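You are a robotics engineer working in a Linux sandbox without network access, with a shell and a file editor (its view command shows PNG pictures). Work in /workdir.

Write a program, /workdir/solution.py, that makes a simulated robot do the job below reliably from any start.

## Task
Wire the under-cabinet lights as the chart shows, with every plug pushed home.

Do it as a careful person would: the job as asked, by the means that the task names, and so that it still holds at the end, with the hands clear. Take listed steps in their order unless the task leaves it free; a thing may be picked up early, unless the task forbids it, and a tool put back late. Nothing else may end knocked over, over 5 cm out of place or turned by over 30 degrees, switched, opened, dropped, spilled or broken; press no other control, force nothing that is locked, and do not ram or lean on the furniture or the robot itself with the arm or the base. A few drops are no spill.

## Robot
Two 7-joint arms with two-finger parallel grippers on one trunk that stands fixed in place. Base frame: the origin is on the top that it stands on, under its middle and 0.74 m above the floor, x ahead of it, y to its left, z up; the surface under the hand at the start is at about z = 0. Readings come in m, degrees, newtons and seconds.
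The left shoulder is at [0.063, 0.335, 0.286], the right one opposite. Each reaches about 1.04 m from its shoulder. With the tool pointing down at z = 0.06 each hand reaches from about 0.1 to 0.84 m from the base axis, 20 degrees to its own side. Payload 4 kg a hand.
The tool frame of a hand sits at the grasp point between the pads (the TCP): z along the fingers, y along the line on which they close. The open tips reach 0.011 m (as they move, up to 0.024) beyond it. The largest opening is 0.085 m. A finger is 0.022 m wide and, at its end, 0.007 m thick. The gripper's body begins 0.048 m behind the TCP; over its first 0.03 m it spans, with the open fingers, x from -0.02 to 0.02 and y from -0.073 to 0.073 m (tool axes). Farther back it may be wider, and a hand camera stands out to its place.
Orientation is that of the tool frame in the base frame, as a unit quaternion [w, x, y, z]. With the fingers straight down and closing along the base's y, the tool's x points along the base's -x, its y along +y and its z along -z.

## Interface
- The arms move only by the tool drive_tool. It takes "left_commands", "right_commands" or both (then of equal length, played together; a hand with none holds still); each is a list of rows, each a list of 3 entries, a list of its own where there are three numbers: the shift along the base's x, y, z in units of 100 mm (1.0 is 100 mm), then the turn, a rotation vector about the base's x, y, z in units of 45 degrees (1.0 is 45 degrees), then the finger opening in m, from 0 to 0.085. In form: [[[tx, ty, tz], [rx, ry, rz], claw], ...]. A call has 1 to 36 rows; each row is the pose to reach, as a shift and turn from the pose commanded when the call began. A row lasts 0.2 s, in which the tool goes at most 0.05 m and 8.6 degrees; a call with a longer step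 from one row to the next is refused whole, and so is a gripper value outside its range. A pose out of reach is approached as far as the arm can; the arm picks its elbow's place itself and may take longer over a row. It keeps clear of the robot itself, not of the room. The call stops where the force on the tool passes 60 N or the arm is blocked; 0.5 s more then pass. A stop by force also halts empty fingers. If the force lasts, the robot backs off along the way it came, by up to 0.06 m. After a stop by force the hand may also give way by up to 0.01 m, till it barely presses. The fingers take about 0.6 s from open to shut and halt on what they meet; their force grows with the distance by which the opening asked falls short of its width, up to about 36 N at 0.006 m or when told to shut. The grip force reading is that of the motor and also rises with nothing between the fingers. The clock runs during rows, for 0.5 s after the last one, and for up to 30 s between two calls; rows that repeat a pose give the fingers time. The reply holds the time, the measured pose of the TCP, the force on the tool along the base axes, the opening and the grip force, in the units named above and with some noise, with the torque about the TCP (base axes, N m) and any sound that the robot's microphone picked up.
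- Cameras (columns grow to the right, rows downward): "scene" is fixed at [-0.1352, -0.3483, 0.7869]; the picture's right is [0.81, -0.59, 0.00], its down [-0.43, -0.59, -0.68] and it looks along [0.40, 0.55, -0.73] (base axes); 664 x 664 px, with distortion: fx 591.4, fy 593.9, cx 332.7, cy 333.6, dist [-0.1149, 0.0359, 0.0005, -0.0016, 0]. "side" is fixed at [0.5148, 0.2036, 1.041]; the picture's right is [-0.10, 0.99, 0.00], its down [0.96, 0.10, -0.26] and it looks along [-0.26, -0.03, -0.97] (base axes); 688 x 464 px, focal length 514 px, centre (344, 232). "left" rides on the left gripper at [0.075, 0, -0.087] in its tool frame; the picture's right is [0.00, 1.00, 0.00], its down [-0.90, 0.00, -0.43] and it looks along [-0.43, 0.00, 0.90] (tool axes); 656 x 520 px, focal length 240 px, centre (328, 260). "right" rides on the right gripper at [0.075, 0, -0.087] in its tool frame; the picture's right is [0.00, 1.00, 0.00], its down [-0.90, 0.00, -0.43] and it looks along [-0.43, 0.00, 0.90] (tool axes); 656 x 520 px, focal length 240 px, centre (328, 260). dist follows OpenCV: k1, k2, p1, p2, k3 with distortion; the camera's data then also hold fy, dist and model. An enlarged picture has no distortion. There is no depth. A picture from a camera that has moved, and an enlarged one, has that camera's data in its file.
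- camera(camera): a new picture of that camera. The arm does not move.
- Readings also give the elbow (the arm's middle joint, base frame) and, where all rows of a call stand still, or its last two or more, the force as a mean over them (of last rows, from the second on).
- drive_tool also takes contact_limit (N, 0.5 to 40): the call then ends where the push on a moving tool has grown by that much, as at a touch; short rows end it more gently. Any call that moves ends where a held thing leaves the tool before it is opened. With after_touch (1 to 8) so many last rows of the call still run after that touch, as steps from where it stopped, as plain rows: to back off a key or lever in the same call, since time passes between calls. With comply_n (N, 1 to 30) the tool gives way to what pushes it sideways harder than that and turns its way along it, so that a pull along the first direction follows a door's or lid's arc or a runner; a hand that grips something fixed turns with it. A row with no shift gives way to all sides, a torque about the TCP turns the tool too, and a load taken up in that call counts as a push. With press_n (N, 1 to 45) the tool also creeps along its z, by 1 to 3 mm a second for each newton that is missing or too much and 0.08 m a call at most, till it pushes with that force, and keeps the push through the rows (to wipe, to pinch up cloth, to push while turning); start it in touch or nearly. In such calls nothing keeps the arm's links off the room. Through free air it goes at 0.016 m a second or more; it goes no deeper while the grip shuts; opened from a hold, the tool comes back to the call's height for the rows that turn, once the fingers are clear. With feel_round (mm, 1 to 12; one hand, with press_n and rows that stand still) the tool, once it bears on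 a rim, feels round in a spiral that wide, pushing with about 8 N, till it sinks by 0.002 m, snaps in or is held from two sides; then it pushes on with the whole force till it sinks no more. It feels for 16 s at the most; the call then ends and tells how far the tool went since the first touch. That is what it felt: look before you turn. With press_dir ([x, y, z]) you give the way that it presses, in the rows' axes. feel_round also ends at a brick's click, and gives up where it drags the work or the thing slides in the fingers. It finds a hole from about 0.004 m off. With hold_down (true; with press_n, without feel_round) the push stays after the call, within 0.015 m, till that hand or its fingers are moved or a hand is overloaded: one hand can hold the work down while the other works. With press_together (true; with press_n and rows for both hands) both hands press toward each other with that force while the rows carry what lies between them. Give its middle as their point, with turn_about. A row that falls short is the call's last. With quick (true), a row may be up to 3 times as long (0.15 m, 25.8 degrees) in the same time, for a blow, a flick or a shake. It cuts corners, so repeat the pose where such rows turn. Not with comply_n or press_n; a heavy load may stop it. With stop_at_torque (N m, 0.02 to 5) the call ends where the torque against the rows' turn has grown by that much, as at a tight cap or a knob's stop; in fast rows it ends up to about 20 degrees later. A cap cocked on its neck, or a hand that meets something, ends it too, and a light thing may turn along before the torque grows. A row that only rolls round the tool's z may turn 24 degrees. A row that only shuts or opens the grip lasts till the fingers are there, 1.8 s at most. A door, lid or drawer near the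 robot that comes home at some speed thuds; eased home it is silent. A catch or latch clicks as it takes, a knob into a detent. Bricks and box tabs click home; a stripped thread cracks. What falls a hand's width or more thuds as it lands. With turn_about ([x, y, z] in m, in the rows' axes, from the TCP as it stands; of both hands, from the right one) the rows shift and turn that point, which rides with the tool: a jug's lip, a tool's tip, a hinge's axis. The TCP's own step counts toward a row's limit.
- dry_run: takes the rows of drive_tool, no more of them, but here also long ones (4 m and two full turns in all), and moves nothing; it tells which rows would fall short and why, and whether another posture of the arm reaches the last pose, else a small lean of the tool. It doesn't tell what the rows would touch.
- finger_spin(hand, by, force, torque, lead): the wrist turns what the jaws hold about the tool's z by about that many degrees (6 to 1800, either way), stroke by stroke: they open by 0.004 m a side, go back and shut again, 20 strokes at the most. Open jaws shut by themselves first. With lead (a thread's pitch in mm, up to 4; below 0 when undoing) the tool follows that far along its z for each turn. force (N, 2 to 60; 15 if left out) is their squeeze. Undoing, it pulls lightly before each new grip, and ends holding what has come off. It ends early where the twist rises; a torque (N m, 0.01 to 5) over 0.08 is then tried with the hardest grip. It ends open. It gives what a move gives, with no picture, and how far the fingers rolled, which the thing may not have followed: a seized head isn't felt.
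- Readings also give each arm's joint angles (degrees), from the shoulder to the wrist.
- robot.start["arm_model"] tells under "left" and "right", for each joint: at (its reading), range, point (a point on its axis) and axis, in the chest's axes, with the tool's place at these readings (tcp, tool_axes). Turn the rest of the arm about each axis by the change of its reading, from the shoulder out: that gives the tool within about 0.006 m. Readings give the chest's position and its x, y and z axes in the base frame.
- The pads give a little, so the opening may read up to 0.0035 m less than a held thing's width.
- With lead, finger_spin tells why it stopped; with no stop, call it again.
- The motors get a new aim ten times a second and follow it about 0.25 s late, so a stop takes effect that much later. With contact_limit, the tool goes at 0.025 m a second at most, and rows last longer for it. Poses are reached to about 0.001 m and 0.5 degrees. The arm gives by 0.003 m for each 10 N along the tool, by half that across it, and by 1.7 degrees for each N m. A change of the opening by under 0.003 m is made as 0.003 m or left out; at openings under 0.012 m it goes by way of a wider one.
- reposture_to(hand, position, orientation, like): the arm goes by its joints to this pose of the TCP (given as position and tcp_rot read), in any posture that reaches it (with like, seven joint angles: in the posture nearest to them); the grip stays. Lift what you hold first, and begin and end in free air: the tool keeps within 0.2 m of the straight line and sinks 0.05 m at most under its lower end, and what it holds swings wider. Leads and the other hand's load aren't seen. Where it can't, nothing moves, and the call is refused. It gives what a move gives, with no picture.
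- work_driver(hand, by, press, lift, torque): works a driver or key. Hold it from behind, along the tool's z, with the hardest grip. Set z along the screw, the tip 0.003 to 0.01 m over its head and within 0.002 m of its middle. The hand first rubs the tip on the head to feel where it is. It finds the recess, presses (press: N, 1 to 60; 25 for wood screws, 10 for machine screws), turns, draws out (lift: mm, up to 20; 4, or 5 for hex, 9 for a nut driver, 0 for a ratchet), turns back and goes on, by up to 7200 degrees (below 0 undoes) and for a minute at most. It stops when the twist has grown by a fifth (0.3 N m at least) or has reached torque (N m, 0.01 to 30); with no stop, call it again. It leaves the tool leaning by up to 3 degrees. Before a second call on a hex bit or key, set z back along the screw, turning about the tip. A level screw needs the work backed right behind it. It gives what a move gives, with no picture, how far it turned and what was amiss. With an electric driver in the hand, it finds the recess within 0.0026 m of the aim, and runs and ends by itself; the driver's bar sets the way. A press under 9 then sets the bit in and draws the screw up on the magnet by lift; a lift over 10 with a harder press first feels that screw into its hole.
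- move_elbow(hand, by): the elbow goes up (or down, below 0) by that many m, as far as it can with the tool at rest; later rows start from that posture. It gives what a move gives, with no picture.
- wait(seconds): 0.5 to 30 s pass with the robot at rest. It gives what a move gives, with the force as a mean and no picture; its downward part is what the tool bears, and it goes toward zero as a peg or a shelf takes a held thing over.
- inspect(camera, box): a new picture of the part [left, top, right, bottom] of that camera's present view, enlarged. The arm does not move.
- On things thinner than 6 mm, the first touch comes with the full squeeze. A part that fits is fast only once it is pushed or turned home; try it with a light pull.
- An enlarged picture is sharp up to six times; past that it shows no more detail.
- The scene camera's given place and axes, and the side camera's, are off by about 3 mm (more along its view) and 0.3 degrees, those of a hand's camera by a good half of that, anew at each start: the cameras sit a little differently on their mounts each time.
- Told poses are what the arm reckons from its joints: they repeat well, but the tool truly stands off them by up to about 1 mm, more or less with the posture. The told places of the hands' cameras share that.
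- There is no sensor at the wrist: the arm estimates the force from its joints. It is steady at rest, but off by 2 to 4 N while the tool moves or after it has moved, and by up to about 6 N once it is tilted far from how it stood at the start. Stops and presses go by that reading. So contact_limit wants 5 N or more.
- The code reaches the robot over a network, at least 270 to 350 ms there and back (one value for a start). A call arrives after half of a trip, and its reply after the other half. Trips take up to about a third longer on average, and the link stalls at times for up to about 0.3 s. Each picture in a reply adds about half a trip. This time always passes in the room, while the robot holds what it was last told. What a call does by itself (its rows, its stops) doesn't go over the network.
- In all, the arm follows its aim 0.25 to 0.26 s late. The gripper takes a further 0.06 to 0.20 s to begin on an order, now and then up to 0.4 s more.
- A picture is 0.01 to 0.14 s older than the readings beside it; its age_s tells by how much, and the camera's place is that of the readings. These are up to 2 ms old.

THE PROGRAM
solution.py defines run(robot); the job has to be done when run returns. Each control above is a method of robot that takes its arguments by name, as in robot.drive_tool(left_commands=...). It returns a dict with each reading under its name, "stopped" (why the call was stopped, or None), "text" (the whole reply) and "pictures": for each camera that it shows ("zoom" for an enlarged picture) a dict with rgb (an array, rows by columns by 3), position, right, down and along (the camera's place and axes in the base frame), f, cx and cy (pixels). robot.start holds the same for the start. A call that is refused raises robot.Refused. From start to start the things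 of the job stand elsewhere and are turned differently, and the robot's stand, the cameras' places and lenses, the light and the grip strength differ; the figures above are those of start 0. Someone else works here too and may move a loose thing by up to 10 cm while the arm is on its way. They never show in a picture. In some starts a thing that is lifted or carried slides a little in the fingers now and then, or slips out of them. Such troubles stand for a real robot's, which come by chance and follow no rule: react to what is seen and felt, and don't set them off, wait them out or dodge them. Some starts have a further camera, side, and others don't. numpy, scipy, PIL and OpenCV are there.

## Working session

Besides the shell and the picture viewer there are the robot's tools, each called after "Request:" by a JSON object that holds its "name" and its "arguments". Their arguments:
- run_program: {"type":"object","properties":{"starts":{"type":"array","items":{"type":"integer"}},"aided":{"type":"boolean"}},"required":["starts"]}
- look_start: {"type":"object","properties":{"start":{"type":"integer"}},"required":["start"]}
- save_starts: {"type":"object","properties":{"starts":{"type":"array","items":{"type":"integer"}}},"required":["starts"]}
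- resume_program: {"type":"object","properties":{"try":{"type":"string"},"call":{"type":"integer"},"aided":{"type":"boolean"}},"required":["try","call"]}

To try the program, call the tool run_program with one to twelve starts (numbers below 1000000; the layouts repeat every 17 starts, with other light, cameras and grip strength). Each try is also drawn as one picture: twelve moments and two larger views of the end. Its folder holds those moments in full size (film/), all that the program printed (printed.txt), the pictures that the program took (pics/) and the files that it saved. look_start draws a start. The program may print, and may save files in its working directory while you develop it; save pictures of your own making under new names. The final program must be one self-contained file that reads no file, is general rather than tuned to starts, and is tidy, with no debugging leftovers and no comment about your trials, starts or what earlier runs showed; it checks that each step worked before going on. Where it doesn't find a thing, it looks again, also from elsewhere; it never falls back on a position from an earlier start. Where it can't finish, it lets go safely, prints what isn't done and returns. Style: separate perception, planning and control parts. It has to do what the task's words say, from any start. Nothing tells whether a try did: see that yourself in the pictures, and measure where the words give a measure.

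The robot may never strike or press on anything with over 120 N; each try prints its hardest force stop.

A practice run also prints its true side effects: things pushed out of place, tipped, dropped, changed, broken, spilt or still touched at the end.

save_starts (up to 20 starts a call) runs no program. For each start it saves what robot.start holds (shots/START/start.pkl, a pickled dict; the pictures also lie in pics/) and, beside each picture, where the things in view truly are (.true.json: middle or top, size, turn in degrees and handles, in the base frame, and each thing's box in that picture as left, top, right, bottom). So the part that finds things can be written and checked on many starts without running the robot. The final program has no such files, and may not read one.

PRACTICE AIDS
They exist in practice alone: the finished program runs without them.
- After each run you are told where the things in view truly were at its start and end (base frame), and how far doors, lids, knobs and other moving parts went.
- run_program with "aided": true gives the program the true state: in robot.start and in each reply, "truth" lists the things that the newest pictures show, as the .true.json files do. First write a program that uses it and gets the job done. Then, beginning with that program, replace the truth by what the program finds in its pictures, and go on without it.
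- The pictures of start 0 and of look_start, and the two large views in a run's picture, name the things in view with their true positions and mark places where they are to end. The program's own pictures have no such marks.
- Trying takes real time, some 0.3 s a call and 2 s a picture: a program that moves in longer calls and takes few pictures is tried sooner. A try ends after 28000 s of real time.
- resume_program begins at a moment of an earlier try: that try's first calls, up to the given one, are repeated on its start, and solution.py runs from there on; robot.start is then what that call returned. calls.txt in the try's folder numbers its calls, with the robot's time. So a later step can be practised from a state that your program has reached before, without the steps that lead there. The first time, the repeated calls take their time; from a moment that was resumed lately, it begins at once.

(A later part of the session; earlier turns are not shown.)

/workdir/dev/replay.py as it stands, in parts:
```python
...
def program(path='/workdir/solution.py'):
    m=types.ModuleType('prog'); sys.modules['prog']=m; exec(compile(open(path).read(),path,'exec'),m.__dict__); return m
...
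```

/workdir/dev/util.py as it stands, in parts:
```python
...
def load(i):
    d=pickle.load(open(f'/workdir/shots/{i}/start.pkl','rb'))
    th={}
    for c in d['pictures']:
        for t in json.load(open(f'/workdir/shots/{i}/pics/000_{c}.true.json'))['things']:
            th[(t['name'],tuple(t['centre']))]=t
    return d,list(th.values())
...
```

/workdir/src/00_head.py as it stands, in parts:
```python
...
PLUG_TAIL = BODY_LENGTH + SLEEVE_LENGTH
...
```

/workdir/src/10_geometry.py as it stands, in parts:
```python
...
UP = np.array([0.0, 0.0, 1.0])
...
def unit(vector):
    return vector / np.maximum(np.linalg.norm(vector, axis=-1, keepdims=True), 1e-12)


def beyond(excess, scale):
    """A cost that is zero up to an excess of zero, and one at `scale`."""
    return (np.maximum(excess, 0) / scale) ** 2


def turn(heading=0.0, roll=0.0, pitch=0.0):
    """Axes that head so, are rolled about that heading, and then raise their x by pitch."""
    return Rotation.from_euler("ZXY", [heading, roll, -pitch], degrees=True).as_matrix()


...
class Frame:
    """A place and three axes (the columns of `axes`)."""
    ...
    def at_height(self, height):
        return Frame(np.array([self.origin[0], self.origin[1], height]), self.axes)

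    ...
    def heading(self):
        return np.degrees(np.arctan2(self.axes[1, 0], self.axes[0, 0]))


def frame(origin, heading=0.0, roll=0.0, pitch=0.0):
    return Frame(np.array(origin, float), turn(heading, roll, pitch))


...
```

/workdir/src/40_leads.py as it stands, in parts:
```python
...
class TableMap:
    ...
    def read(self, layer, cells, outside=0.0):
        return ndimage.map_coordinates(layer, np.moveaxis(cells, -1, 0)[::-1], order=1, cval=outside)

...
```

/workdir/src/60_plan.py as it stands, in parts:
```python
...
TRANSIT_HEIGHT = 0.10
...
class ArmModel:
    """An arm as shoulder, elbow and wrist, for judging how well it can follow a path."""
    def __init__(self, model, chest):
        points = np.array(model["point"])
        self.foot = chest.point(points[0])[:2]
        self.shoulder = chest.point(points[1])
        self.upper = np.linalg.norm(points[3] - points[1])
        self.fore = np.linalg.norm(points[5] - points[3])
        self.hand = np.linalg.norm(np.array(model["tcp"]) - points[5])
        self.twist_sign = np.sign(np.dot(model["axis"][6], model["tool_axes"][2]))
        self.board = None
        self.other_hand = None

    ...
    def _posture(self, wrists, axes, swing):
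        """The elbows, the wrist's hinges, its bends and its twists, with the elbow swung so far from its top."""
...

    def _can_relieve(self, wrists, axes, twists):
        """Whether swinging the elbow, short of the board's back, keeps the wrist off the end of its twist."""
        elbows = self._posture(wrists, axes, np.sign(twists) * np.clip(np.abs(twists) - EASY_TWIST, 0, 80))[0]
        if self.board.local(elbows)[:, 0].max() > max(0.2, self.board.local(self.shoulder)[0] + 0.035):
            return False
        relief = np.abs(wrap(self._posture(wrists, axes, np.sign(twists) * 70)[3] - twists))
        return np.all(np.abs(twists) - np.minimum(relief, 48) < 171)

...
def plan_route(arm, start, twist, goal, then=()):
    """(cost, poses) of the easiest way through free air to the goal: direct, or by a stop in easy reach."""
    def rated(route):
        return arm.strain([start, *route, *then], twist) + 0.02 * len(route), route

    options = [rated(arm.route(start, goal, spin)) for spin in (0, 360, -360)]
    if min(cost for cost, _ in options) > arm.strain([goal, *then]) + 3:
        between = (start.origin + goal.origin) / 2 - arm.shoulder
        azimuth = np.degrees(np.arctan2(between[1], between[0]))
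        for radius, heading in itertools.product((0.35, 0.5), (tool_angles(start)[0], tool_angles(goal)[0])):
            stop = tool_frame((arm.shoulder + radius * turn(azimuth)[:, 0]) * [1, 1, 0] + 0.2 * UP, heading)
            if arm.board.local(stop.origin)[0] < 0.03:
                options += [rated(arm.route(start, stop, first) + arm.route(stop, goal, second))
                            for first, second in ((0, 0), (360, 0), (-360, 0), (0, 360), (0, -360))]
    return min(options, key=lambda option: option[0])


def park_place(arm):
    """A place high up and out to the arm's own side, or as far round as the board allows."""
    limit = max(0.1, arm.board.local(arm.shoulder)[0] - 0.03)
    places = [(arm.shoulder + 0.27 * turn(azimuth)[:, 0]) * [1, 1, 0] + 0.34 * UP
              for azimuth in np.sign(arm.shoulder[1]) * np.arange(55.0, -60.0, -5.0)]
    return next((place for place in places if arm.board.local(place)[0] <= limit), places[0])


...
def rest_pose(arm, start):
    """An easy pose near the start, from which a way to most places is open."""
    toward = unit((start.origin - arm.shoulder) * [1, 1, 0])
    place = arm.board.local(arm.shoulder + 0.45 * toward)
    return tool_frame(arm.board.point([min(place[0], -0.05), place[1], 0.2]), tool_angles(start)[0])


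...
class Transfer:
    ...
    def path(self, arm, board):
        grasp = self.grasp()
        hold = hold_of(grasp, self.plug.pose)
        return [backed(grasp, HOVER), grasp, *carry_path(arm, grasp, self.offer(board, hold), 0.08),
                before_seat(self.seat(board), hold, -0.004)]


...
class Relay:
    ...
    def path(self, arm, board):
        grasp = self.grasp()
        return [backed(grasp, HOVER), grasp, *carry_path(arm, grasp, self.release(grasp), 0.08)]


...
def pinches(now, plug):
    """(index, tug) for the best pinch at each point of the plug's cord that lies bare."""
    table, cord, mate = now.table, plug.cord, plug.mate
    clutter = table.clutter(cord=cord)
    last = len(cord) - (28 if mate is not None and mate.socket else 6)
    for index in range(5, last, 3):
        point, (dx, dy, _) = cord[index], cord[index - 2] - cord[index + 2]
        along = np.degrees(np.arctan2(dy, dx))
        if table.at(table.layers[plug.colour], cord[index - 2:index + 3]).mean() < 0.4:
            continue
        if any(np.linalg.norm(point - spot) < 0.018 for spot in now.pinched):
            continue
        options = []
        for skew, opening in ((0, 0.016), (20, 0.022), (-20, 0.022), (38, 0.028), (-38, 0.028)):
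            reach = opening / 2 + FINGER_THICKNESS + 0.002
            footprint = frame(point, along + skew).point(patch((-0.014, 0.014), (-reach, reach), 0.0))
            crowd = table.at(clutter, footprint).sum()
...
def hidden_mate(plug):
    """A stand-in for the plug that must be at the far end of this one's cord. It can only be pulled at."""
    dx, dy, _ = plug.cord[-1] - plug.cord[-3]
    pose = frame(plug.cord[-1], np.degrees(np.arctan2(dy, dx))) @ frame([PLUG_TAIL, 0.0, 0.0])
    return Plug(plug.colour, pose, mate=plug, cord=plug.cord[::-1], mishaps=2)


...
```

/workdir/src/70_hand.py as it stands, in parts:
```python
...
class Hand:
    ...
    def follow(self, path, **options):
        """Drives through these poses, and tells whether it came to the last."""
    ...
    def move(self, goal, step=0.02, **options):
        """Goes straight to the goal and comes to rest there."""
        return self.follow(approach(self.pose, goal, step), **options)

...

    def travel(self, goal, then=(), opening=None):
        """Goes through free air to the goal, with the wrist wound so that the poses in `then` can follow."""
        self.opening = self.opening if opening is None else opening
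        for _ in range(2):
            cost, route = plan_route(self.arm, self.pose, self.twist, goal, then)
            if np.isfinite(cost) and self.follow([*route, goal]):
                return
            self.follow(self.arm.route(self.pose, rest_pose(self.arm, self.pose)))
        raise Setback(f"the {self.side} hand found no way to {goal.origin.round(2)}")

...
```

```bash
cd /workdir; cat src/20_board.py src/30_plug.py; cat dev/hooks.py dev/spies.py dev/build.sh dev/sum.sh dev/seg.sh
```

```text
# =============================================================================
# Perception: the board and its sockets
# =============================================================================

def socket_place(name):
    return np.array([0.0, SOCKETS[name], SOCKET_HEIGHT])


def board_evidence(views, corner, cell, shape):
    """Maps, seen from above, of yellow print, dark housings and the brown rail."""
    grid = plane_grid(np.array([*corner, LABEL_HEIGHT]), np.array([cell / 2, 0, 0]),
                      np.array([0, cell / 2, 0]), 2 * shape[1], 2 * shape[0])
    total, count = np.zeros((*shape, 3), np.float32), np.zeros((*shape, 1), np.float32)
    for view in views:
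        colours, seen = view.sample(grid)
        red, green, blue = np.moveaxis(colours, -1, 0)
        low, high = np.minimum(red, green), np.maximum(red, green)
        yellow = (low - blue) / (low + 20) - 1.5 * np.maximum((high - low) / (high + 20) - 0.08, 0)
        yellow = np.clip((yellow - 0.12) / 0.2, 0, 1) * (low > 90)
        dark = colours.max(axis=-1) < 115
        brown = (red > 1.15 * green) & (green > blue)
        layers = np.dstack([yellow, dark, brown]).astype(np.float32) * seen[..., None]
        layers = cv2.resize(cv2.GaussianBlur(layers, (0, 0), 0.01 / cell), shape[::-1], interpolation=cv2.INTER_AREA)
        wide = cv2.GaussianBlur(layers, (0, 0), 0.025 / cell)
        total += np.minimum(np.maximum(layers - 0.7 * wide, 0) / np.float32([0.2, 0.4, 0.4]), 1)
        count += seen[::2, ::2, None]
    return total / np.sqrt(np.maximum(count, 1))


def find_board(views):
    """The board's pose to about a centimetre, from its labels, housings and rail, or None."""
    corner, cell, shape = np.array([-0.2, -1.1]), 0.004, (550, 400)
    evidence = board_evidence(views, corner, cell, shape)
    marks = [(0, LABEL_DEPTH, y, 1.0) for y in SOCKETS.values()]
    marks += [(1, 0.03, y, 0.4) for y in (0.39, 0.34, 0.205, -0.02, -0.095)]
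    marks += [(2, BOARD_BACK, y, 0.4) for y in np.linspace(-0.35, 0.38, 6)]
    layer, depth, side, weight = np.array(marks).T
    layer, places = layer.astype(int), np.column_stack([depth, side])
    pad = 130
    padded = np.pad(np.moveaxis(evidence, -1, 0), ((0, 0), (pad, pad), (pad, pad)))
    best = (0.0, None)
    for heading in np.arange(-180, 180, 1.5):
        steps = np.round(places @ turn(heading)[:2, :2].T / cell).astype(int) + pad
        score = sum(w * padded[k, row:row + shape[0], column:column + shape[1]]
                    for k, w, (column, row) in zip(layer, weight.astype(np.float32), steps))
        row, column = np.unravel_index(score.argmax(), shape)
        if score[row, column] > best[0]:
            best = (score[row, column], np.array([*(corner + cell * np.array([column, row])), heading]))
    if best[1] is None:
        return None

    def labels_at(pose):
        cells = (pose[:2] + places[layer == 0] @ turn(pose[2])[:2, :2].T - corner) / cell - 0.25
        return ndimage.map_coordinates(evidence[..., 0], cells.T[::-1], order=1)

    offsets = itertools.product(np.linspace(-0.006, 0.006, 7), np.linspace(-0.006, 0.006, 7), np.linspace(-2, 2, 9))
    pose = max((best[1] + offset for offset in offsets), key=lambda pose: labels_at(pose).sum())
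    if np.sum(labels_at(pose) > 0.25) < 7:
        return None
    return frame([pose[0], pose[1], 0.0], pose[2])


def find_socket(view, board, name, search):
    """Where an empty socket (a dark disc in a bright ring) shows in the picture, or None."""
    cell, margin = 1e-4, 42
    half = int(search / cell) + margin
    across, down = -board.axes[:, 1] * cell, -UP * cell
    corner = board.point(socket_place(name)) - half * (across + down)
    colours, seen = view.sample(plane_grid(corner, across, down, 2 * half + 1, 2 * half + 1))
    grey = cv2.GaussianBlur(colours.mean(axis=-1), (0, 0), 1.0)
    radius = np.hypot(*np.mgrid[-margin:margin + 1, -margin:margin + 1]) * cell
    hole = radius < SOCKET_RADIUS - 0.0005
    ring = (radius > SOCKET_RADIUS + 0.0001) & (radius < SOCKET_RADIUS + 0.0006)
    pattern = (ring / ring.sum() - hole / hole.sum()).astype(np.float32)
    score = cv2.matchTemplate(np.log(grey + 15), pattern, cv2.TM_CCORR)
    score[~ndimage.minimum_filter(seen, 2 * margin + 1)[margin:-margin, margin:-margin]] = 0
    if score.max() < 0.25:
        return None
    centre = np.array(np.unravel_index(score.argmax(), score.shape)[::-1], float) + margin
    angles = np.linspace(0, 2 * np.pi, 48, endpoint=False)
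    spokes = np.column_stack([np.cos(angles), np.sin(angles)])
    steps = SOCKET_RADIUS / cell + np.arange(-9, 9, 0.25)
    terms = np.column_stack([spokes, np.ones(len(angles))])
    for _ in range(3):
        cells = centre + spokes[:, None] * steps[:, None]
        rise = np.gradient(ndimage.map_coordinates(grey, [cells[..., 1], cells[..., 0]], order=1), axis=1)
        weights = np.maximum(rise - 0.5 * rise.max(axis=1, keepdims=True), 0) + 1e-9
        rim = weights @ steps / weights.sum(axis=1)
        good = np.ones(len(rim), bool)
        for limit in (3.0, 2.0, 1.5):
            circle = np.linalg.lstsq(terms[good], rim[good], rcond=None)[0]
            good = np.abs(rim - terms @ circle) < limit
            if good.sum() < 8:
                return None
        centre += circle[:2]
    if good.mean() < 0.7 or abs(circle[2] * cell - SOCKET_RADIUS) > 0.0005:
        return None
    return view.project(corner + centre[0] * across + centre[1] * down)


class Calibration:
    """How a hand's camera truly sits on its mount, and where that arm finds the board.

    Both are fitted to all the sockets that the camera has seen so far.
    """
    SPREAD = np.array([0.002] * 3 + [0.003] * 3 + [0.01, 0.01, 1.0])

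    def __init__(self, board):
        self.rough_board = board
        self.values = np.zeros(9)
        self.sightings = []

    @property
    def board(self):
        return self._board(self.values)

    def _board(self, values):
        return self.rough_board @ frame([values[6], values[7], 0.0], values[8])

    def corrected(self, view):
        return replace(view, camera=view.camera.nudged(self.values[:6]))

    def add(self, told_view, name, pixel):
        ray = (pixel - told_view.centre) / told_view.focal
        self.sightings.append((told_view.camera, socket_place(name), ray))

    def _misses(self, values):
        board, misses = self._board(values), []
        for camera, place, ray in self.sightings:
            local = camera.nudged(values[:6]).local(board.point(place))
            misses.append(local[:2] - ray * local[2])
        return np.array(misses)

    def solve(self):
        """Fits anew, and tells how many sightings agree with the fit."""
        if not self.sightings:
            return 0
        for soft in (30.0, 3.0):
            self.values = self.SPREAD * robust_fit(lambda scaled: self._misses(scaled * self.SPREAD).ravel() / 0.0002,
                                                   self.values / self.SPREAD, soft, rounds=3)
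        return int(np.sum(np.linalg.norm(self._misses(self.values), axis=1) < 0.001))


def nearest_on_ray(view, pixel, point):
    """The point of a pixel's ray that lies nearest to the given point."""
    ray = unit(view.camera.axes @ np.append((pixel - view.centre) / view.focal, 1.0))
    return view.camera.origin + ray * np.dot(point - view.camera.origin, ray)


# =============================================================================
# Perception: the exact pose of one plug
# =============================================================================

def box_corners(xs, ys, zs):
    return np.array(list(itertools.product(xs, ys, zs)))


def rings(*sections):
    angles = np.linspace(0, 2 * np.pi, 24, endpoint=False)
    return np.array([[x, r * np.cos(a), r * np.sin(a)] for x, r in sections for a in angles])


GLARE = 0.5  # pixels
PLUG_PARTS = {
    "body": box_corners((-BODY_LENGTH, 0.0), (-BODY_HALF, BODY_HALF), (-BODY_HALF, BODY_HALF)),
    "sleeve": rings((-BODY_LENGTH, SLEEVE_RADII[0]), (-PLUG_TAIL, SLEEVE_RADII[1])),
    "pin": rings((0.0, PIN_RADIUS), (0.0065, PIN_RADIUS), (0.008, 0.0023), (0.0093, 0.0014), (PIN_LENGTH, 0.0002)),
}


def depth_inside(hull, pixels):
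    """How far pixels lie within a convex outline (below zero outside it)."""
    sides = unit(np.roll(hull, -1, axis=0) - hull)
    inward = np.column_stack([-sides[:, 1], sides[:, 0]])
    return np.min(pixels @ inward.T - np.sum(hull * inward, axis=1), axis=1)


def hull_order(pixels):
    return cv2.convexHull(pixels.astype(np.float32), returnPoints=False).ravel()


def plug_outline(view, pose, hidden_by):
    """Points (plug axes) on a plug's outline, their outward normals, and which are the pin's."""
    scale = view.focal[0] / view.camera.local(pose.origin)[2]
    hulls, samples = {}, {}
    for name, corners in PLUG_PARTS.items():
        pixels = view.project(pose.point(corners))
        order = hull_order(pixels)
        hulls[name] = pixels[order]
        ring = np.append(order, order[0])
        sides = np.diff(pixels[ring], axis=0)
        run = np.append(0, np.cumsum(np.linalg.norm(sides, axis=1)))
        at = np.arange(0.5, run[-1], 0.0006 * scale)
        side = np.searchsorted(run, at) - 1
        share = ((at - run[side]) / (run[side + 1] - run[side]))[:, None]
        points = corners[ring[side]] * (1 - share) + corners[ring[side + 1]] * share
        samples[name] = points, unit(sides[side])[:, ::-1] * [1, -1]
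    blockers = [pixels[hull_order(pixels)] for pixels in map(view.project, hidden_by)]
    kept = []
    for name, (points, normals) in samples.items():
        pixels = view.project(pose.point(points))
        free = view.shows(pixels, 2.0)
        for hull in [hull for other, hull in hulls.items() if other != name] + blockers:
            free &= depth_inside(hull, pixels) < -0.0004 * scale
        if name == "sleeve":
            free &= (points[:, 0] > -PLUG_TAIL + 0.0003) | (np.abs(points[:, 1]) > CORD_RADIUS)
        kept.append((points[free], normals[free], np.full(free.sum(), name == "pin")))
    return [np.concatenate(column) for column in zip(*kept)]


class EdgeImage:
    """Tells how strongly a picture changes from plug to background across an outline."""

    def __init__(self, view, colour, near):
        self.view = view
        self.scale = view.focal[0] / view.camera.local(near)[2]
        blur = max(0.7, 0.00012 * self.scale)
        shades = cv2.GaussianBlur(view.rgb.astype(np.float32), (0, 0), blur) / np.float32(np.percentile(view.rgb[::8, ::8], 70) + 20)
        self.sign = 1.0 if colour == "black" else -1.0
        self.channel = 2 if colour == "black" else 0
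        self.slopes = [cv2.Sobel(shades, cv2.CV_32F, dx, 1 - dx, scale=np.hypot(blur, 1.0) / 8) for dx in (1, 0)]

    def strength(self, pixels, normals, on_pin):
        """Pixels come as rows, one row for each outline point."""
        x, y = np.moveaxis(np.clip(pixels, -99, 9999).astype(np.float32), -1, 0)
        slope_x, slope_y = (cv2.remap(slope, x, y, cv2.INTER_LINEAR) for slope in self.slopes)
        across = slope_x * normals[:, None, :1] + slope_y * normals[:, None, 1:]
        along = slope_y * normals[:, None, :1] - slope_x * normals[:, None, 1:]
        painted = self.sign * across[..., self.channel] - 0.5 * np.abs(along[..., self.channel])
        metal = np.abs(across).max(axis=-1) - 0.5 * np.abs(along).max(axis=-1)
        return np.maximum(np.where(on_pin[:, None], metal, painted), 0)


@dataclass
class PlugFit:
    pose: Frame
    body_match: float
    end_match: float

    @property
    def match(self):
        return (self.body_match + self.end_match) / 2


def fit_plug(edges, guess, expected, spread, searches, hidden_by=()):
    """Fits the plug's outline to the picture's edges, starting from guess.

    `spread` is how far the pose may be from `expected` (metres and radians, plug axes).
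    Glare widens or narrows the outline all round, so that is fitted along with the pose.
    """
    view, scale = edges.view, edges.scale
    tolerance = max(0.6, 0.00015 * scale)
    middle = Frame(np.array([-BODY_LENGTH / 2, 0.0, 0.0]), np.eye(3))
    anchor, to_front = expected @ middle, middle.inverse()
    offset = anchor.inverse() @ guess @ middle
    values = np.append(np.concatenate([offset.origin, Rotation.from_matrix(offset.axes).as_rotvec()]) / spread, 0.0)

    def pose_of(values):
        return anchor.nudged(values[:6] * spread) @ to_front

    for search in searches:
        points, normals, on_pin = plug_outline(view, pose_of(values), hidden_by)
        if len(points) < 12:
            return PlugFit(guess, 0.0, 0.0)
        pixels = view.project(pose_of(values).point(points))
        steps = np.linspace(-1, 1, 81) * max(search * scale, 2.5)
        strength = edges.strength(pixels[:, None] + normals[:, None] * steps[:, None], normals, on_pin)
        peaks = (strength == ndimage.maximum_filter1d(strength, 5, axis=1)) & (np.abs(steps) < steps[-1])
        favoured = np.minimum(strength, 0.1 + 0.2 * strength) * peaks * (1 - 0.6 * (steps / steps[-1]) ** 2)
        best = favoured.argmax(axis=1)
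        found = (strength * peaks)[np.arange(len(best)), best] > np.where(on_pin, 0.015, 0.03)
        targets = np.sum(pixels * normals, axis=1) + steps[best]

        def misses(values):
            glare = values[6] * GLARE * ~on_pin
            return np.sum(view.project(pose_of(values).point(points)) * normals, axis=1) + glare - targets

        values = robust_fit(lambda values: 0.5 * misses(values)[found] / tolerance, values,
                            soft=max(0.5, 0.125 * steps[-1] / tolerance), rounds=4)
    matched = found & (np.abs(misses(values)) < 2.5 * tolerance)
    on_body = (points[:, 0] >= -BODY_LENGTH - 1e-6) & ~on_pin
    return PlugFit(pose_of(values), matched[on_body].sum() / max(on_body.sum(), 1),
                   matched[~on_body].sum() / max((~on_body).sum(), 1))


def fit_lying_plug(edges, guess):
    """The pose of a plug on the table, where it may rest on a cord."""
    spread = np.array([0.01, 0.01, 0.0006, 0.05, 0.05, 0.3])
    return fit_plug(edges, guess, guess, spread, (0.004, 0.003, 0.002, 0.001, 0.0005))


def finger_blocks(tool, width):
    """The corners of both fingertips, with a margin."""
    xs, zs = (-FINGER_HALF_WIDTH, FINGER_HALF_WIDTH), (-0.03, FINGER_REACH)
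    return [tool.point(box_corners(xs, (side * width / 2, side * 0.03), zs)) for side in (-1, 1)]


def fit_held_plug(view, colour, tool, expected):
    """The pose of the plug between the fingers, where it may have slid or swivelled, or None."""
    edges, hidden_by = EdgeImage(view, colour, expected.origin), finger_blocks(tool, 2 * BODY_HALF)
    searches = (0.003, 0.002, 0.001, 0.0005)
    best = fit_plug(edges, expected, expected, np.array([0.003, 0.0007, 0.001, 0.01, 0.04, 0.01]), searches, hidden_by)
    if min(best.body_match, best.end_match) < 0.7:
        spread = np.array([0.006, 0.0007, 0.003, 0.01, 0.2, 0.01])
        for slide, pitch in itertools.product((0.0, 0.005, -0.005, 0.01, -0.01), (0, 15, -15)):
            guess = expected @ frame([slide - BODY_LENGTH / 2, 0, 0], pitch=pitch) @ frame([BODY_LENGTH / 2, 0, 0])
            fit = fit_plug(edges, guess, expected, spread, searches, hidden_by)
            best = fit if fit.match > max(best.match + 0.05, 0.68) else best
    return best.pose if best.match > 0.55 else None


# ---- development hooks (never part of the final program) ----
import pickle as _pk, time as _time, traceback as _tb, os as _os
np.set_printoptions(precision=4, suppress=True, linewidth=220)
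_LOG = None
def log(*a):
    if _LOG: print(*a, file=_LOG, flush=True)
class DevStop(BaseException): pass
def _strip(r):
    r = dict(r)
    if r.get('pictures'): r['pictures'] = {k: {kk: vv for kk, vv in p.items() if kk != 'rgb'} for k, p in r['pictures'].items()}
    return r
class Rec:
    def __init__(s, robot):
        s._r = robot; s.start = robot.start; s.Refused = robot.Refused; s.calls = [('start', {}, _strip(robot.start))]; s.truth = robot.start.get('truth'); s.npic = 0
    def __getattr__(s, name):
        def call(**kw):
            try: r = getattr(s._r, name)(**kw)
            except s.Refused as e:
                log('   REFUSED', name, e); s.calls.append((name, kw, str(e))); raise
            s.calls.append((name, kw, _strip(r)))
            n = len(s.calls) - 1
            if r.get('pictures'):
                s.truth = r.get('truth'); log(f'   #{n} pic{s.npic}', name, kw); s.npic += len(r['pictures'])
            elif 'left_position' in r:
                h = kw.get('hand') or ('left' if 'left_commands' in kw else 'right')
                q = r[h + '_tcp_rot']; p = Frame(np.array(r[h + '_position']), Rotation.from_quat([*q[1:], q[0]]).as_matrix())
                extra = [l[:200] for l in r['text'].split('\n') if not l.startswith(("left_", "right_", "chest", "time", "stops so far", "left joints", "right joints"))]
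                opts = {k: (np.round(v, 2).tolist() if isinstance(v, list) else v) for k, v in kw.items() if 'commands' not in k}
                log(f'   #{n} t{r["time"]}', h[0], len(kw.get(h + '_commands', [])), opts or '', p.origin, tool_angles(p).round(1), 'F', r[h + '_force'], 'w', r[h + '_gripper_width'], 'j7', r[h + '_joint angles'][6], extra or '')
            return r
        return call
def spy(owner, name, show):
    g = globals(); f = g[name] if owner is None else getattr(owner, name)
    def wrapped(*a, **k):
        t = _time.process_time()
        try: out = f(*a, **k)
        except Exception as e:
            log(name, 'raised', repr(e)); raise
        try:
            s = show(out, *a, **k)
            if s is not None: log(f'{name} [{_time.process_time() - t:.1f}s]', s)
        except Exception: log(name, 'spy failed', _tb.format_exc())
        return out
    if owner is None: g[name] = wrapped
    else: setattr(owner, name, wrapped)
REC = None
def true_plugs():
    return [frame(t['centre'], t['yaw'] + 90) @ frame([0.008, 0, 0]) for t in (REC.truth or []) if 'plug' in t['name']]
def vs_truth(pose):
    T = true_plugs()
    if not T: return ''
    t = min(T, key=lambda t: np.linalg.norm(t.origin - pose.origin))
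    return f'err {(pose.point([-0.008,0,0]) - t.point([-0.008,0,0])) @ pose.axes * 1000} dh {wrap(pose.heading - t.heading):.1f}'
_run = run
def run(robot):
    global _LOG, REC
    _LOG = open(getattr(robot, 'log_name', 'log.txt') if 'Replay' in type(robot).__name__ else 'log.txt', 'w'); REC = Rec(robot)
    try: _run(REC)
    except DevStop: pass
    except Exception: log(_tb.format_exc()); print(_tb.format_exc())
    finally:
        log('cpu', _time.process_time())
        if 'Replay' not in type(robot).__name__: _pk.dump(REC.calls, open('rec.pkl', 'wb'))
def _p(plug): return f'{plug.colour[0]}{plug.middle[:2].round(3)}h{plug.pose.heading:.0f}' if plug is not None else 'None'
spy(Hand, 'calibrate', lambda out, h, b: f'{h.side} {out} {h.calibration.values * 1000} {h.calibration.board.origin}')
spy(Hand, 'sight_sockets', lambda out, h, v, names, s: f'{list(out)} of {names} miss {np.abs(h.calibration._misses(h.calibration.values)[-1]) * 1000 if out else None}' if len(names) == 1 else None)
spy(Job, 'survey', lambda out, j, y: f'y={y:.2f} ' + ' | '.join(f'{_p(p)}>{(p.mate.socket or j.loose.index(p.mate)) if p.mate else None} c{p.certainty:.0f}' for p in j.loose))
spy(None, 'plan_transfer', lambda t, *a: 'none' if t is None else f'{t.side} {_p(t.plug)} -> {t.socket} pitch {t.pitch} roll {t.roll} seat {t.seat_roll} cost {t.cost:.1f} sure {t.plug.certainty:.0f}')
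spy(None, 'plan_tug', lambda t, now, plug, *a: 'none' if t is None else f'{_p(plug)} {t.side} at {t.point} h{t.heading:.0f} pitch {t.pitch} open {t.opening} shift {t.shift} cost {t.cost:.1f}')
spy(None, 'plan_step', lambda t, now, options, certainty: f'NOTE no step; {len(options)} options' if t is None else None)
spy(None, 'hidden_mate', lambda t, plug: f'NOTE phantom {_p(t)}')
spy(None, 'finger_room', lambda out, table, plug: f'{_p(plug)} {out} ' + vs_truth(plug.pose))
_fits = []
spy(None, 'fit_plug', lambda out, *a: _fits.append(out))
def _held(pose, view, colour, tool, exp):
    if pose is None: return 'none'
    fit = next(f for f in _fits[::-1] if f.pose is pose); del _fits[:]
    moved, turned = exp.local(pose.origin) * 1000, turn_angles(exp.axes.T @ pose.axes).round(1)
    return f'match {fit.body_match:.2f} {fit.end_match:.2f} moved {moved} {turned} ' + vs_truth(pose) + (' NOTE slid' if np.abs(moved).max() > 2 or np.abs(turned).max() > 4 else '')
spy(None, 'fit_held_plug', _held)
spy(None, 'enter', lambda out, hand, seat, hold: f'{out} at {seat.local((hand.pose @ hold).origin) * 1000}')
spy(None, 'push_home', lambda out, hand, seat, hold: f'{out}')
spy(None, 'plan_relay', lambda t, now, plug, *a: 'NOTE none' if t is None else f'NOTE {_p(plug)} {t.side} flip {t.flip} pitch {t.pitch} to {t.goal.origin} h{t.goal.heading:.0f}')
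spy(None, 'read_chart', lambda out, *a: 'NOTE unread' if out is None else str([l.ends for l in out]))
spy(Job, 'inspect_sockets', lambda out, j, names: f'empty {out} of {len(names)}' + (' NOTE' if out or len(names) < 10 else ''))
for _n in ('take', 'plug_in', 'push_again', 'pull', 'lay_over'): spy(None, _n, lambda *a: None)
spy(Hand, 'travel', lambda *a, **k: None)
spy(None, 'rest_pose', lambda out, *a: 'NOTE rest')
#!/bin/bash
# build.sh            -> final program
# build.sh a.py b.py  -> program + dev files appended
cd /workdir
cat src/*.py > solution.py
for f in "$@"; do cat dev/$f >> solution.py; done
python3 -c "import ast;ast.parse(open('/workdir/solution.py').read())" && wc -l solution.py
#!/bin/bash
# sum.sh RUNPREFIX : notable events
for d in /workdir/runs/$1*; do echo "== $(basename $d)"; grep -E "raised|REFUSED|Traceback|Error|plan_tug|feel_round|out of reach|heard: [^s]|left the|slid|stopped in row.*(60 N|block)|push_home.*False|calibrate.*False|fit_held_plug.*none|NOTE|enter.*False" $d/log.txt | sed 's/the force on the tool changed[^]]*/TOUCH/; s/stopped in row \([0-9]*\) ([a-z]* hand): /r\1 /g; s/, .press_dir.: \[[^]]*\]//' | cut -c1-${2:-220}; echo "snaps: $(grep 'heard: snap' $d/log.txt | grep -o "press_n': [0-9]*" | cut -d' ' -f2 | tr '\n' ' ') min certainty: $(grep '^survey' $d/log.txt | grep -o ' c[0-9]*' | tr -d ' c' | sort -n | head -3 | tr '\n' ' ')"; done
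#!/bin/bash
# seg.sh RUN from to : log between two call numbers
f=$(ls -d /workdir/runs/$1* | tail -1)/log.txt
awk -v a=$2 -v b=$3 '/^   #/{n=substr($1,2)+0} n>=a&&n<=b' $f | sed 's/the force on the tool changed[^]]*/TOUCH/; s/stopped in row \([0-9]*\) ([a-z]* hand): /r\1 /g; s/, .press_dir.: \[[^]]*\]//' | cut -c1-${4:-300}
```

```bash
cd /workdir; ls runs | tail -12; cat dev/replay.py | head -80; python3 - <<'E'
import pickle,glob,numpy as np
np.set_printoptions(precision=3,suppress=True,linewidth=200)
for d in glob.glob('/workdir/runs/014*2042*'):
    c=pickle.load(open(d+'/rec.pkl','rb'))
    print(c[0][2]['arm_model']['right'])
    print(c[0][2]['arm_model']['left'])
    for i,(n,kw,r) in enumerate(c[:32]):
        if isinstance(r,dict) and 'right_position' in r and (n=='start' or 'right_commands' in kw):
            print(i,n,len(kw.get('right_commands',[])),r['right_position'],r['right_joint angles'],r['right_elbow'],r.get('stopped'))
E
```

```text
012_start1704
012_start1710
012_start1711
013_start1710
014_start1710
014_start2042
014_start2045
014_start2046
014_start2047
014_start2052
014_start2054
014_start2055
"""replay.py RUN : runs the current solution.py against a recorded try (as long as the calls agree in kind)."""
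import sys,glob,pickle,os,types,cv2,numpy as np
class Replay:
    class Refused(Exception): pass
    def __init__(s,run,upto=None):
        s.dir=sorted(glob.glob('/workdir/runs/%s*'%run))[-1]; s.calls=pickle.load(open(s.dir+'/rec.pkl','rb')); s.log_name='/workdir/dev/replay.txt'
        s.files=[f for f in sorted(glob.glob(s.dir+'/pics/*.png'),key=lambda f:int(os.path.basename(f).split('_')[0])) if not os.path.basename(f).startswith('000_')]
        s.start=s.calls[0][2]; s.n=0; s.upto=upto; k=0; s.pic_of={}
        for c,p in s.start['pictures'].items(): p['rgb']=cv2.imread(f'{s.dir}/pics/000_{c}.png')[...,::-1].copy()
        for n,(name,kw,r) in enumerate(s.calls):
            if n and isinstance(r,dict) and r.get('pictures'): s.pic_of[n]=k; k+=1
    def reply(s,n):
        r=s.calls[n][2]
        if n in s.pic_of:
            r=dict(r); r['pictures']={c:dict(p,rgb=cv2.imread(s.files[s.pic_of[n]])[...,::-1].copy()) for c,p in r['pictures'].items()}
        return r
    def __getattr__(s,name):
        def call(**kw):
            s.n+=1
            if s.n>=len(s.calls) or s.calls[s.n][0]!=name or (s.upto and s.n>s.upto): print('replay ends at',s.n); raise sys.modules['prog'].DevStop()
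            if isinstance(s.calls[s.n][2],str): raise s.Refused(s.calls[s.n][2])
            return s.reply(s.n)
        return call
def program(path='/workdir/solution.py'):
    m=types.ModuleType('prog'); sys.modules['prog']=m; exec(compile(open(path).read(),path,'exec'),m.__dict__); return m
def capture(run,names,upto=None,path=None):
    """Replays with the try's own program (or another), and gives the arguments and results of the named functions."""
    R=Replay(run,upto); m=program(path or R.dir+'/solution.py'); got={n:[] for n in names}
    for n in names:
        owner,attr=(getattr(m,n.split('.')[0]),n.split('.')[1]) if '.' in n else (m,n)
        def wrap(f,n=n):
            def g(*a,**k):
                e=[a,None,R.n,m.REC.truth]; got[n].append(e); e[1]=f(*a,**k); return e[1]
            return g
        setattr(owner,attr,wrap(getattr(owner,attr)))
    m.run(R); return got
if __name__=='__main__':
    program().run(Replay(sys.argv[1],int(sys.argv[2]) if len(sys.argv)>2 else None))
{'at': [44.48, 22.85, 66.11, 96.61, -21.63, 74.73, -154.2], 'range': [[-175.0, 175.0], [-126.0, 126.0], [-175.0, 175.0], [2.0, 145.0], [-175.0, 175.0], [-117.0, 117.0], [-175.0, 175.0]], 'point': [[0.06, -0.33, -0.1283], [0.0638, -0.3338, 0.0], [0.1265, -0.2811, 0.1939], [0.1869, -0.2183, 0.3855], [0.37, -0.3002, 0.3286], [0.4621, -0.3445, 0.3008], [0.4624, -0.3443, 0.1333]], 'axis': [[0.0, 0.0, 1.0], [-0.7006, 0.7136, 0.0], [-0.2771, -0.2721, -0.9215], [0.3175, 0.8793, -0.3551], [-0.8689, 0.4197, 0.2623], [0.4351, 0.9004, 0.0006], [-0.0013, 0.0, 1.0]], 'slides': [False, False, False, False, False, False, False], 'tcp': [0.4626, -0.3443, -0.0087], 'tool_axes': [[-1.0, -0.0002, -0.0013], [-0.0002, 1.0, 0.0], [0.0013, 0.0, -1.0]]}
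{'at': [23.19, 24.38, -18.76, 65.63, 7.63, 91.11, 139.78], 'range': [[-175.0, 175.0], [-126.0, 126.0], [-175.0, 175.0], [2.0, 145.0], [-175.0, 175.0], [-117.0, 117.0], [-175.0, 175.0]], 'point': [[0.06, 0.33, -0.1283], [0.0621, 0.3349, 0.0], [0.1445, 0.3066, 0.1917], [0.2202, 0.2676, 0.3841], [0.3752, 0.1282, 0.3891], [0.456, 0.0597, 0.3912], [0.4559, 0.0595, 0.2237]], 'axis': [[0.0, 0.0, -1.0], [0.3937, 0.9192, 0.0], [0.3795, -0.1625, 0.9108], [0.6421, 0.755, -0.1328], [0.7634, -0.6457, 0.0198], [0.6458, 0.7635, 0.0], [0.0002, -0.0003, -1.0]], 'slides': [False, False, False, False, False, False, False], 'tcp': [0.4559, 0.0595, 0.0817], 'tool_axes': [[-1.0, 0.0001, -0.0002], [0.0001, 1.0, -0.0003], [0.0002, -0.0003, -1.0]]}
0 start 0 [0.4626, -0.3443, 0.2772] [44.5, 22.9, 66.1, 96.6, -21.6, 74.7, -154.2] [0.1869, -0.2178, 0.6711] None
1 drive_tool 10 [0.2183, -0.5553, 0.3403] [40.8, -28.9, 62.4, 106.4, 25.3, 88.0, -102.5] [-0.085, -0.4659, 0.6569] None
12 drive_tool 21 [0.2992, -0.2427, 0.191] [129.3, -40.7, 74.6, 130.2, 42.4, 69.0, -30.4] [0.239, -0.532, 0.609] None
13 drive_tool 15 [0.3504, -0.0523, 0.0818] [175.4, -66.4, 94.7, 115.1, 70.3, 75.5, 42.6] [0.4431, -0.3491, 0.4601] None
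14 drive_tool 2 [0.3504, -0.0524, 0.0819] [175.4, -66.3, 94.7, 115.1, 70.3, 75.5, 42.6] [0.443, -0.349, 0.461] None
16 drive_tool 5 [0.3601, -0.0679, 0.1621] [171.7, -63.4, 82.7, 109.6, 62.6, 87.7, 77.6] [0.431, -0.3731, 0.4801] None
18 drive_tool 4 [0.3249, -0.0678, 0.0717] [175.6, -70.2, 91.1, 120.3, 73.2, 79.5, 65.8] [0.454, -0.3481, 0.4341] None
20 drive_tool 5 [0.3505, -0.0855, 0.082] [170.9, -73.3, 86.6, 118.8, 73.6, 84.6, 100.7] [0.4579, -0.3819, 0.413] None
22 drive_tool 12 [0.3876, -0.0267, 0.1959] [175.3, -45.6, 90.9, 118.7, 74.1, 71.7, 80.0] [0.356, -0.343, 0.585] None
23 drive_tool 3 [0.36, -0.0266, 0.1982] [175.1, -44.2, 93.3, 111.7, 59.2, 71.0, 92.0] [0.3491, -0.3421, 0.5918] None
24 drive_tool 7 [0.3671, -0.024, 0.2062] [175.6, -40.0, 96.4, 111.8, 58.3, 67.7, 91.9] [0.3249, -0.338, 0.6119] None
25 drive_tool 2 [0.3646, -0.0232, 0.2063] [175.4, -45.1, 91.2, 111.1, 61.1, 73.5, 88.9] [0.3541, -0.342, 0.587] None
26 drive_tool 7 [0.3663, -0.0224, 0.2073] [175.1, -45.0, 91.0, 111.2, 61.3, 73.1, 88.7] [0.3529, -0.3432, 0.5881] None
27 drive_tool 2 [0.3655, -0.0219, 0.2072] [175.2, -45.0, 91.0, 111.2, 61.3, 73.1, 88.6] [0.3529, -0.3432, 0.5881] None
28 drive_tool 7 [0.3667, -0.0212, 0.2081] [175.3, -44.9, 91.2, 110.8, 61.1, 73.2, 88.4] [0.353, -0.3418, 0.588] None
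29 drive_tool 2 [0.3659, -0.0211, 0.2082] [175.4, -44.3, 91.8, 111.0, 60.7, 72.6, 88.6] [0.3489, -0.3408, 0.591] None
30 drive_tool 7 [0.4104, -0.1101, 0.2401] [170.5, -26.0, 95.7, 134.1, 83.8, 66.8, 53.9] [0.239, -0.347, 0.667] None
```

```bash
cd /workdir; cat > dev/t_con.py <<'E'
import pickle,glob,sys,numpy as np
from scipy.spatial.transform import Rotation as R
np.set_printoptions(precision=2,suppress=True,linewidth=200)
for d in sorted(sum((glob.glob('/workdir/runs/%s*'%p) for p in sys.argv[1:]),[])):
    c=pickle.load(open(d+'/rec.pkl','rb')); out=[]
    for s,sy,sg in (('left',0.335,-1),('right',-0.335,1)):
        v=[]
        for i,(n,kw,r) in enumerate(c):
            if isinstance(r,dict) and s+'_position' in r and (s+'_commands' in kw or kw.get('hand')==s):
                q=r[s+'_tcp_rot']; z=R.from_quat([*q[1:],q[0]]).as_matrix()[:,2]; w=np.array(r[s+'_position'])-0.142*z
                az=np.degrees(np.arctan2(w[1]-sy,w[0]-0.063)); j=r[s+'_joint angles']
                v.append((abs((j[0]*sg-az+180)%360-180),j[1],abs(j[0]),abs(j[2]),abs(j[4])))
        v=np.array(v); out.append(f"{s[0]} n{len(v)} >60:{(v[:,0]>60).sum()} >80:{(v[:,0]>80).sum()} >100:{(v[:,0]>100).sum()} j2min {v[:,1].min():.0f} max|j1,j3,j5| {v[:,2:].max(axis=0).round()}")
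    print(d.split('/')[-1],' | '.join(out))
E
python3 dev/t_con.py 012 014; grep -n -i "reposture" -r runs/*/calls.txt | head -3; ls runs/014_start2042/
```

```text
012_start1701 l n27 >60:0 >80:0 >100:0 j2min -7 max|j1,j3,j5| [56. 44. 89.] | r n148 >60:132 >80:132 >100:130 j2min -65 max|j1,j3,j5| [156. 175.  67.]
012_start1704 l n57 >60:0 >80:0 >100:0 j2min -10 max|j1,j3,j5| [60. 50. 84.] | r n117 >60:91 >80:88 >100:85 j2min -72 max|j1,j3,j5| [140. 175.  66.]
012_start1710 l n103 >60:0 >80:0 >100:0 j2min -5 max|j1,j3,j5| [60. 26. 26.] | r n247 >60:10 >80:10 >100:10 j2min -79 max|j1,j3,j5| [134. 104.  98.]
012_start1711 l n92 >60:0 >80:0 >100:0 j2min -6 max|j1,j3,j5| [56. 28. 29.] | r n85 >60:1 >80:1 >100:1 j2min -10 max|j1,j3,j5| [ 91. 139. 108.]
014_start1710 l n98 >60:0 >80:0 >100:0 j2min -6 max|j1,j3,j5| [53. 32. 33.] | r n92 >60:8 >80:8 >100:8 j2min -79 max|j1,j3,j5| [133. 104.  99.]
014_start2042 l n6 >60:1 >80:0 >100:0 j2min -12 max|j1,j3,j5| [53. 54. 20.] | r n23 >60:23 >80:23 >100:22 j2min -73 max|j1,j3,j5| [176.  96.  84.]
014_start2045 l n116 >60:0 >80:0 >100:0 j2min -8 max|j1,j3,j5| [61. 44. 87.] | r n57 >60:2 >80:2 >100:0 j2min -32 max|j1,j3,j5| [79. 61. 72.]
014_start2046 l n69 >60:5 >80:2 >100:0 j2min -18 max|j1,j3,j5| [66. 62. 74.] | r n133 >60:35 >80:35 >100:33 j2min -75 max|j1,j3,j5| [176. 118.  87.]
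014_start2047 l n83 >60:0 >80:0 >100:0 j2min -16 max|j1,j3,j5| [69. 63. 74.] | r n120 >60:0 >80:0 >100:0 j2min -16 max|j1,j3,j5| [71. 49. 85.]
014_start2052 l n160 >60:0 >80:0 >100:0 j2min -8 max|j1,j3,j5| [65. 44. 93.] | r n28 >60:0 >80:0 >100:0 j2min -18 max|j1,j3,j5| [56. 50. 68.]
014_start2054 l n161 >60:0 >80:0 >100:0 j2min -9 max|j1,j3,j5| [60. 48. 76.] | r n15 >60:3 >80:1 >100:0 j2min -20 max|j1,j3,j5| [73. 61. 53.]
014_start2055 l n30 >60:4 >80:4 >100:4 j2min -58 max|j1,j3,j5| [ 91. 132.  49.] | r n145 >60:2 >80:1 >100:0 j2min -8 max|j1,j3,j5| [116. 122.  89.]
calls.txt
film
film.png
log.txt
pics
printed.txt
rec.pkl
solution.py
```

View /workdir/runs/014_start2042/pics/000_scene.png

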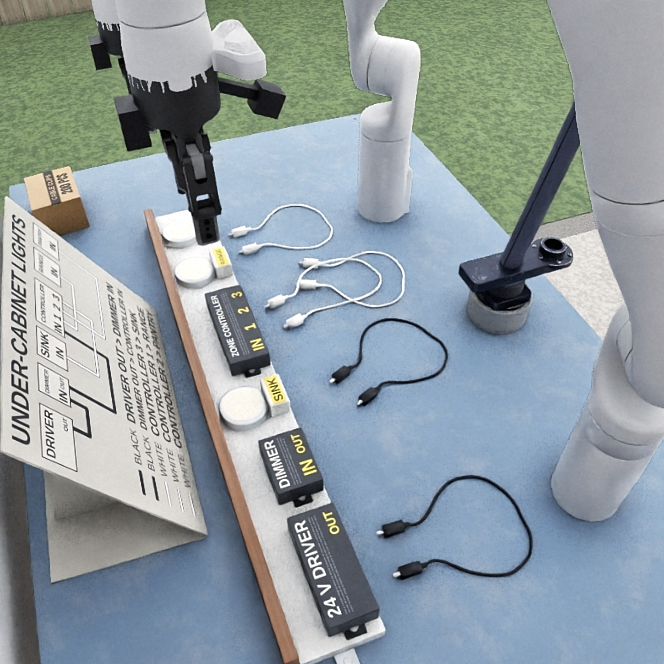

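```bash
cd /workdir; python3 - <<'E'
import re
def sub(path, old, new):
    s=open(path).read(); assert s.count(old)==1,(path,old,s.count(old)); open(path,'w').write(s.replace(old,new))
P='src/60_plan.py'
sub(P,'''        self.twist_sign = np.sign(np.dot(model["axis"][6], model["tool_axes"][2]))
''','''        self.swivel_sign = np.sign(model["axis"][0][2])
        self.twist_sign = np.sign(np.dot(model["axis"][6], model["tool_axes"][2]))
''')
sub(P,'''    def _can_relieve(self''','''    def plain_joints(self, pose):
        """Roughly the joint angles at that pose with the elbow on top and the shoulder facing the wrist."""
        wrist = self.wrist(pose)
        (elbow,), _, (bend,), (twist,) = self._posture(wrist[None], pose.axes[None], np.zeros(1))
        upper, fore = unit(elbow - self.shoulder), unit(wrist - elbow)
        lean, fold = np.degrees(np.arccos([upper[2], np.dot(upper, fore)]))
        return [self.swivel_sign * heading_of(wrist - self.shoulder), lean, 0.0, fold, 0.0, bend,
                self.twist_sign * twist]

    def _can_relieve(self''')
sub(P,'''        between = (start.origin + goal.origin) / 2 - arm.shoulder
        azimuth = np.degrees(np.arctan2(between[1], between[0]))
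''','''        azimuth = heading_of((start.origin + goal.origin) / 2 - arm.shoulder)
''')
sub(P,'''(arm.shoulder + 0.27 * turn(azimuth)[:, 0]) * [1, 1, 0] + 0.34 * UP''','''(arm.shoulder + 0.36 * turn(azimuth)[:, 0]) * [1, 1, 0] + 0.30 * UP''')
sub(P,'''        point, (dx, dy, _) = cord[index], cord[index - 2] - cord[index + 2]
        along = np.degrees(np.arctan2(dy, dx))
''','''        point, along = cord[index], heading_of(cord[index - 2] - cord[index + 2])
''')
sub(P,'''    dx, dy, _ = plug.cord[-1] - plug.cord[-3]
    pose = frame(plug.cord[-1], np.degrees(np.arctan2(dy, dx))) @ frame([PLUG_TAIL, 0.0, 0.0])
''','''    pose = frame(plug.cord[-1], heading_of(plug.cord[-1] - plug.cord[-3])) @ frame([PLUG_TAIL, 0.0, 0.0])
''')
G='src/10_geometry.py'
sub(G,'''def beyond(excess''','''def heading_of(vector):
    return np.degrees(np.arctan2(vector[1], vector[0]))


def beyond(excess''')
sub(G,'''        return np.degrees(np.arctan2(self.axes[1, 0], self.axes[0, 0]))''','''        return heading_of(self.axes[:, 0])''')
H='src/70_hand.py'
sub(H,'''    @property
    def twist(self):
        return self.arm.twist_sign * self.readings[f"{self.side}_joint angles"][6]
''','''    @property
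    def joints(self):
        return self.readings[f"{self.side}_joint angles"]

    @property
    def twist(self):
        return self.arm.twist_sign * self.joints[6]

    @property
    def contorted(self):
        """Whether the shoulder has turned over, which leaves its joints little room."""
        return abs(self.joints[0] - self.arm.plain_joints(self.pose)[0]) > 85
''')
sub(H,'''    def travel(self, goal, then=(), opening=None):
        """Goes through free air to the goal, with the wrist wound so that the poses in `then` can follow."""
        self.opening = self.opening if opening is None else opening
        for _ in range(2):
            cost, route = plan_route(self.arm, self.pose, self.twist, goal, then)
            if np.isfinite(cost) and self.follow([*route, goal]):
                return
            self.follow(self.arm.route(self.pose, rest_pose(self.arm, self.pose)))
''','''    def straighten(self):
        """Brings a contorted arm into a plain posture, well above the table, and tells whether it did."""
        self.move(self.pose.at_height(max(self.pose.origin[2], 2 * TRANSIT_HEIGHT)), 0.04)
        try:
            self.readings = self.robot.reposture_to(
                hand=self.side, position=self.readings[f"{self.side}_position"],
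                orientation=self.readings[f"{self.side}_tcp_rot"],
                like=[float(angle) for angle in self.arm.plain_joints(self.pose)])
        except self.robot.Refused:
            return False
        return not self.contorted

    def travel(self, goal, then=(), opening=None):
        """Goes through free air to the goal, with the wrist wound so that the poses in `then` can follow."""
        self.opening = self.opening if opening is None else opening
        for last_try in (False, False, False, True):
            cost, route = plan_route(self.arm, self.pose, self.twist, goal, then)
            if np.isfinite(cost) and self.follow([*route, goal]) and (last_try or not self.contorted):
                return
            if not (self.contorted and self.straighten()):
                self.follow(self.arm.route(self.pose, rest_pose(self.arm, self.pose)))
''')
E
cat > dev/t_pj.py <<'E'
import sys,pickle,glob; sys.path.insert(0,'/workdir/dev')
import numpy as np, replay
np.set_printoptions(precision=0,suppress=True,linewidth=200)
m=replay.program()
c=pickle.load(open(glob.glob('/workdir/runs/014*2047*')[0]+'/rec.pkl','rb')); st=c[0][2]
chest=m.Frame(np.array(st["chest position"]), np.array(st["chest axes"]).T)
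for s in ('left','right'):
    arm=m.ArmModel(st['arm_model'][s],chest)
    rs=[r for n,kw,r in c if s+'_commands' in kw]
    for r in rs[::14]:
        q=r[s+'_tcp_rot']; p=m.Frame(np.array(r[s+'_position']),m.Rotation.from_quat([*q[1:],q[0]]).as_matrix())
        print(s,np.array(r[s+'_joint angles']),np.array(arm.plain_joints(p)))
E
dev/build.sh hooks.py spies.py; python3 dev/t_pj.py
```

```text
2050 solution.py
left [ 11.1  52.6 -62.8 104.9  55.   59.8 113.3] [ 48.2596  34.7013   0.     105.2646   0.      40.2555 161.7163]
left [ -3.7  36.4 -26.6 121.3  34.5  41.8 130.5] [ 15.9352  33.3204   0.     121.0572   0.      36.2576 152.7016]
left [  -9.    32.9    9.3  122.6  -19.9   37.7 -144.4] [ -14.8599   33.1261    0.      121.7097    0.       36.6147 -153.2799]
left [ 23.4  39.4 -21.1 108.5  12.2  41.1 129.6] [ 37.932   37.5999   0.     107.8883   0.      41.3617 148.0315]
left [ 53.2  63.9 -35.9  63.3  37.2  63.5  61.7] [68.1842 59.0159  0.     62.9649  0.     57.89   82.5747]
left [ 49.1  72.9 -54.5  52.7  53.5  75.6 152. ] [ 66.5502  63.5627   0.      52.2965   0.      65.1263 176.6301]
right [-30.   -5.9  23.3 105.5   2.   79.9 112.9] [-55.5216   5.3656   0.     105.4625   0.      79.991  115.6845]
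right [ 55.5  66.8 -33.6  54.2  32.4  67.9 129.9] [ 68.2131  63.0764   0.      53.4685   0.      64.677  146.2452]
right [ 56.1  56.  -30.   65.4  26.9  65.  119.5] [ 69.9208  52.6589   0.      65.1352   0.      62.0757 135.7384]
right [ 56.2  57.9 -27.8  73.8  28.3  55.  111.1] [ 70.3116  54.7178   0.      73.3641   0.      51.9901 130.1149]
right [ 52.7  65.6 -25.4  47.8  22.4  72.  108.6] [ 61.5629  63.6484   0.      47.2448   0.      70.8166 119.3913]
right [ 43.7  55.2 -26.1  73.4  23.1  58.6 107.7] [ 57.1741  52.2833   0.      73.2589   0.      56.3931 124.2948]
right [ 24.5  39.8 -26.3 109.9  28.   37.2 111.8] [ 43.2817  36.5322   0.     110.2316   0.      33.6387 136.806 ]
right [ 33.2  44.2 -25.3  98.9  25.9  43.  108.6] [ 49.9345  41.1795   0.      99.0529   0.      40.0166 130.2227]
right [ 16.3  36.8 -25.8 104.6  20.8  56.8 126.2] [ 34.5146  33.8251   0.     104.9836   0.      54.0554 142.0694]
```

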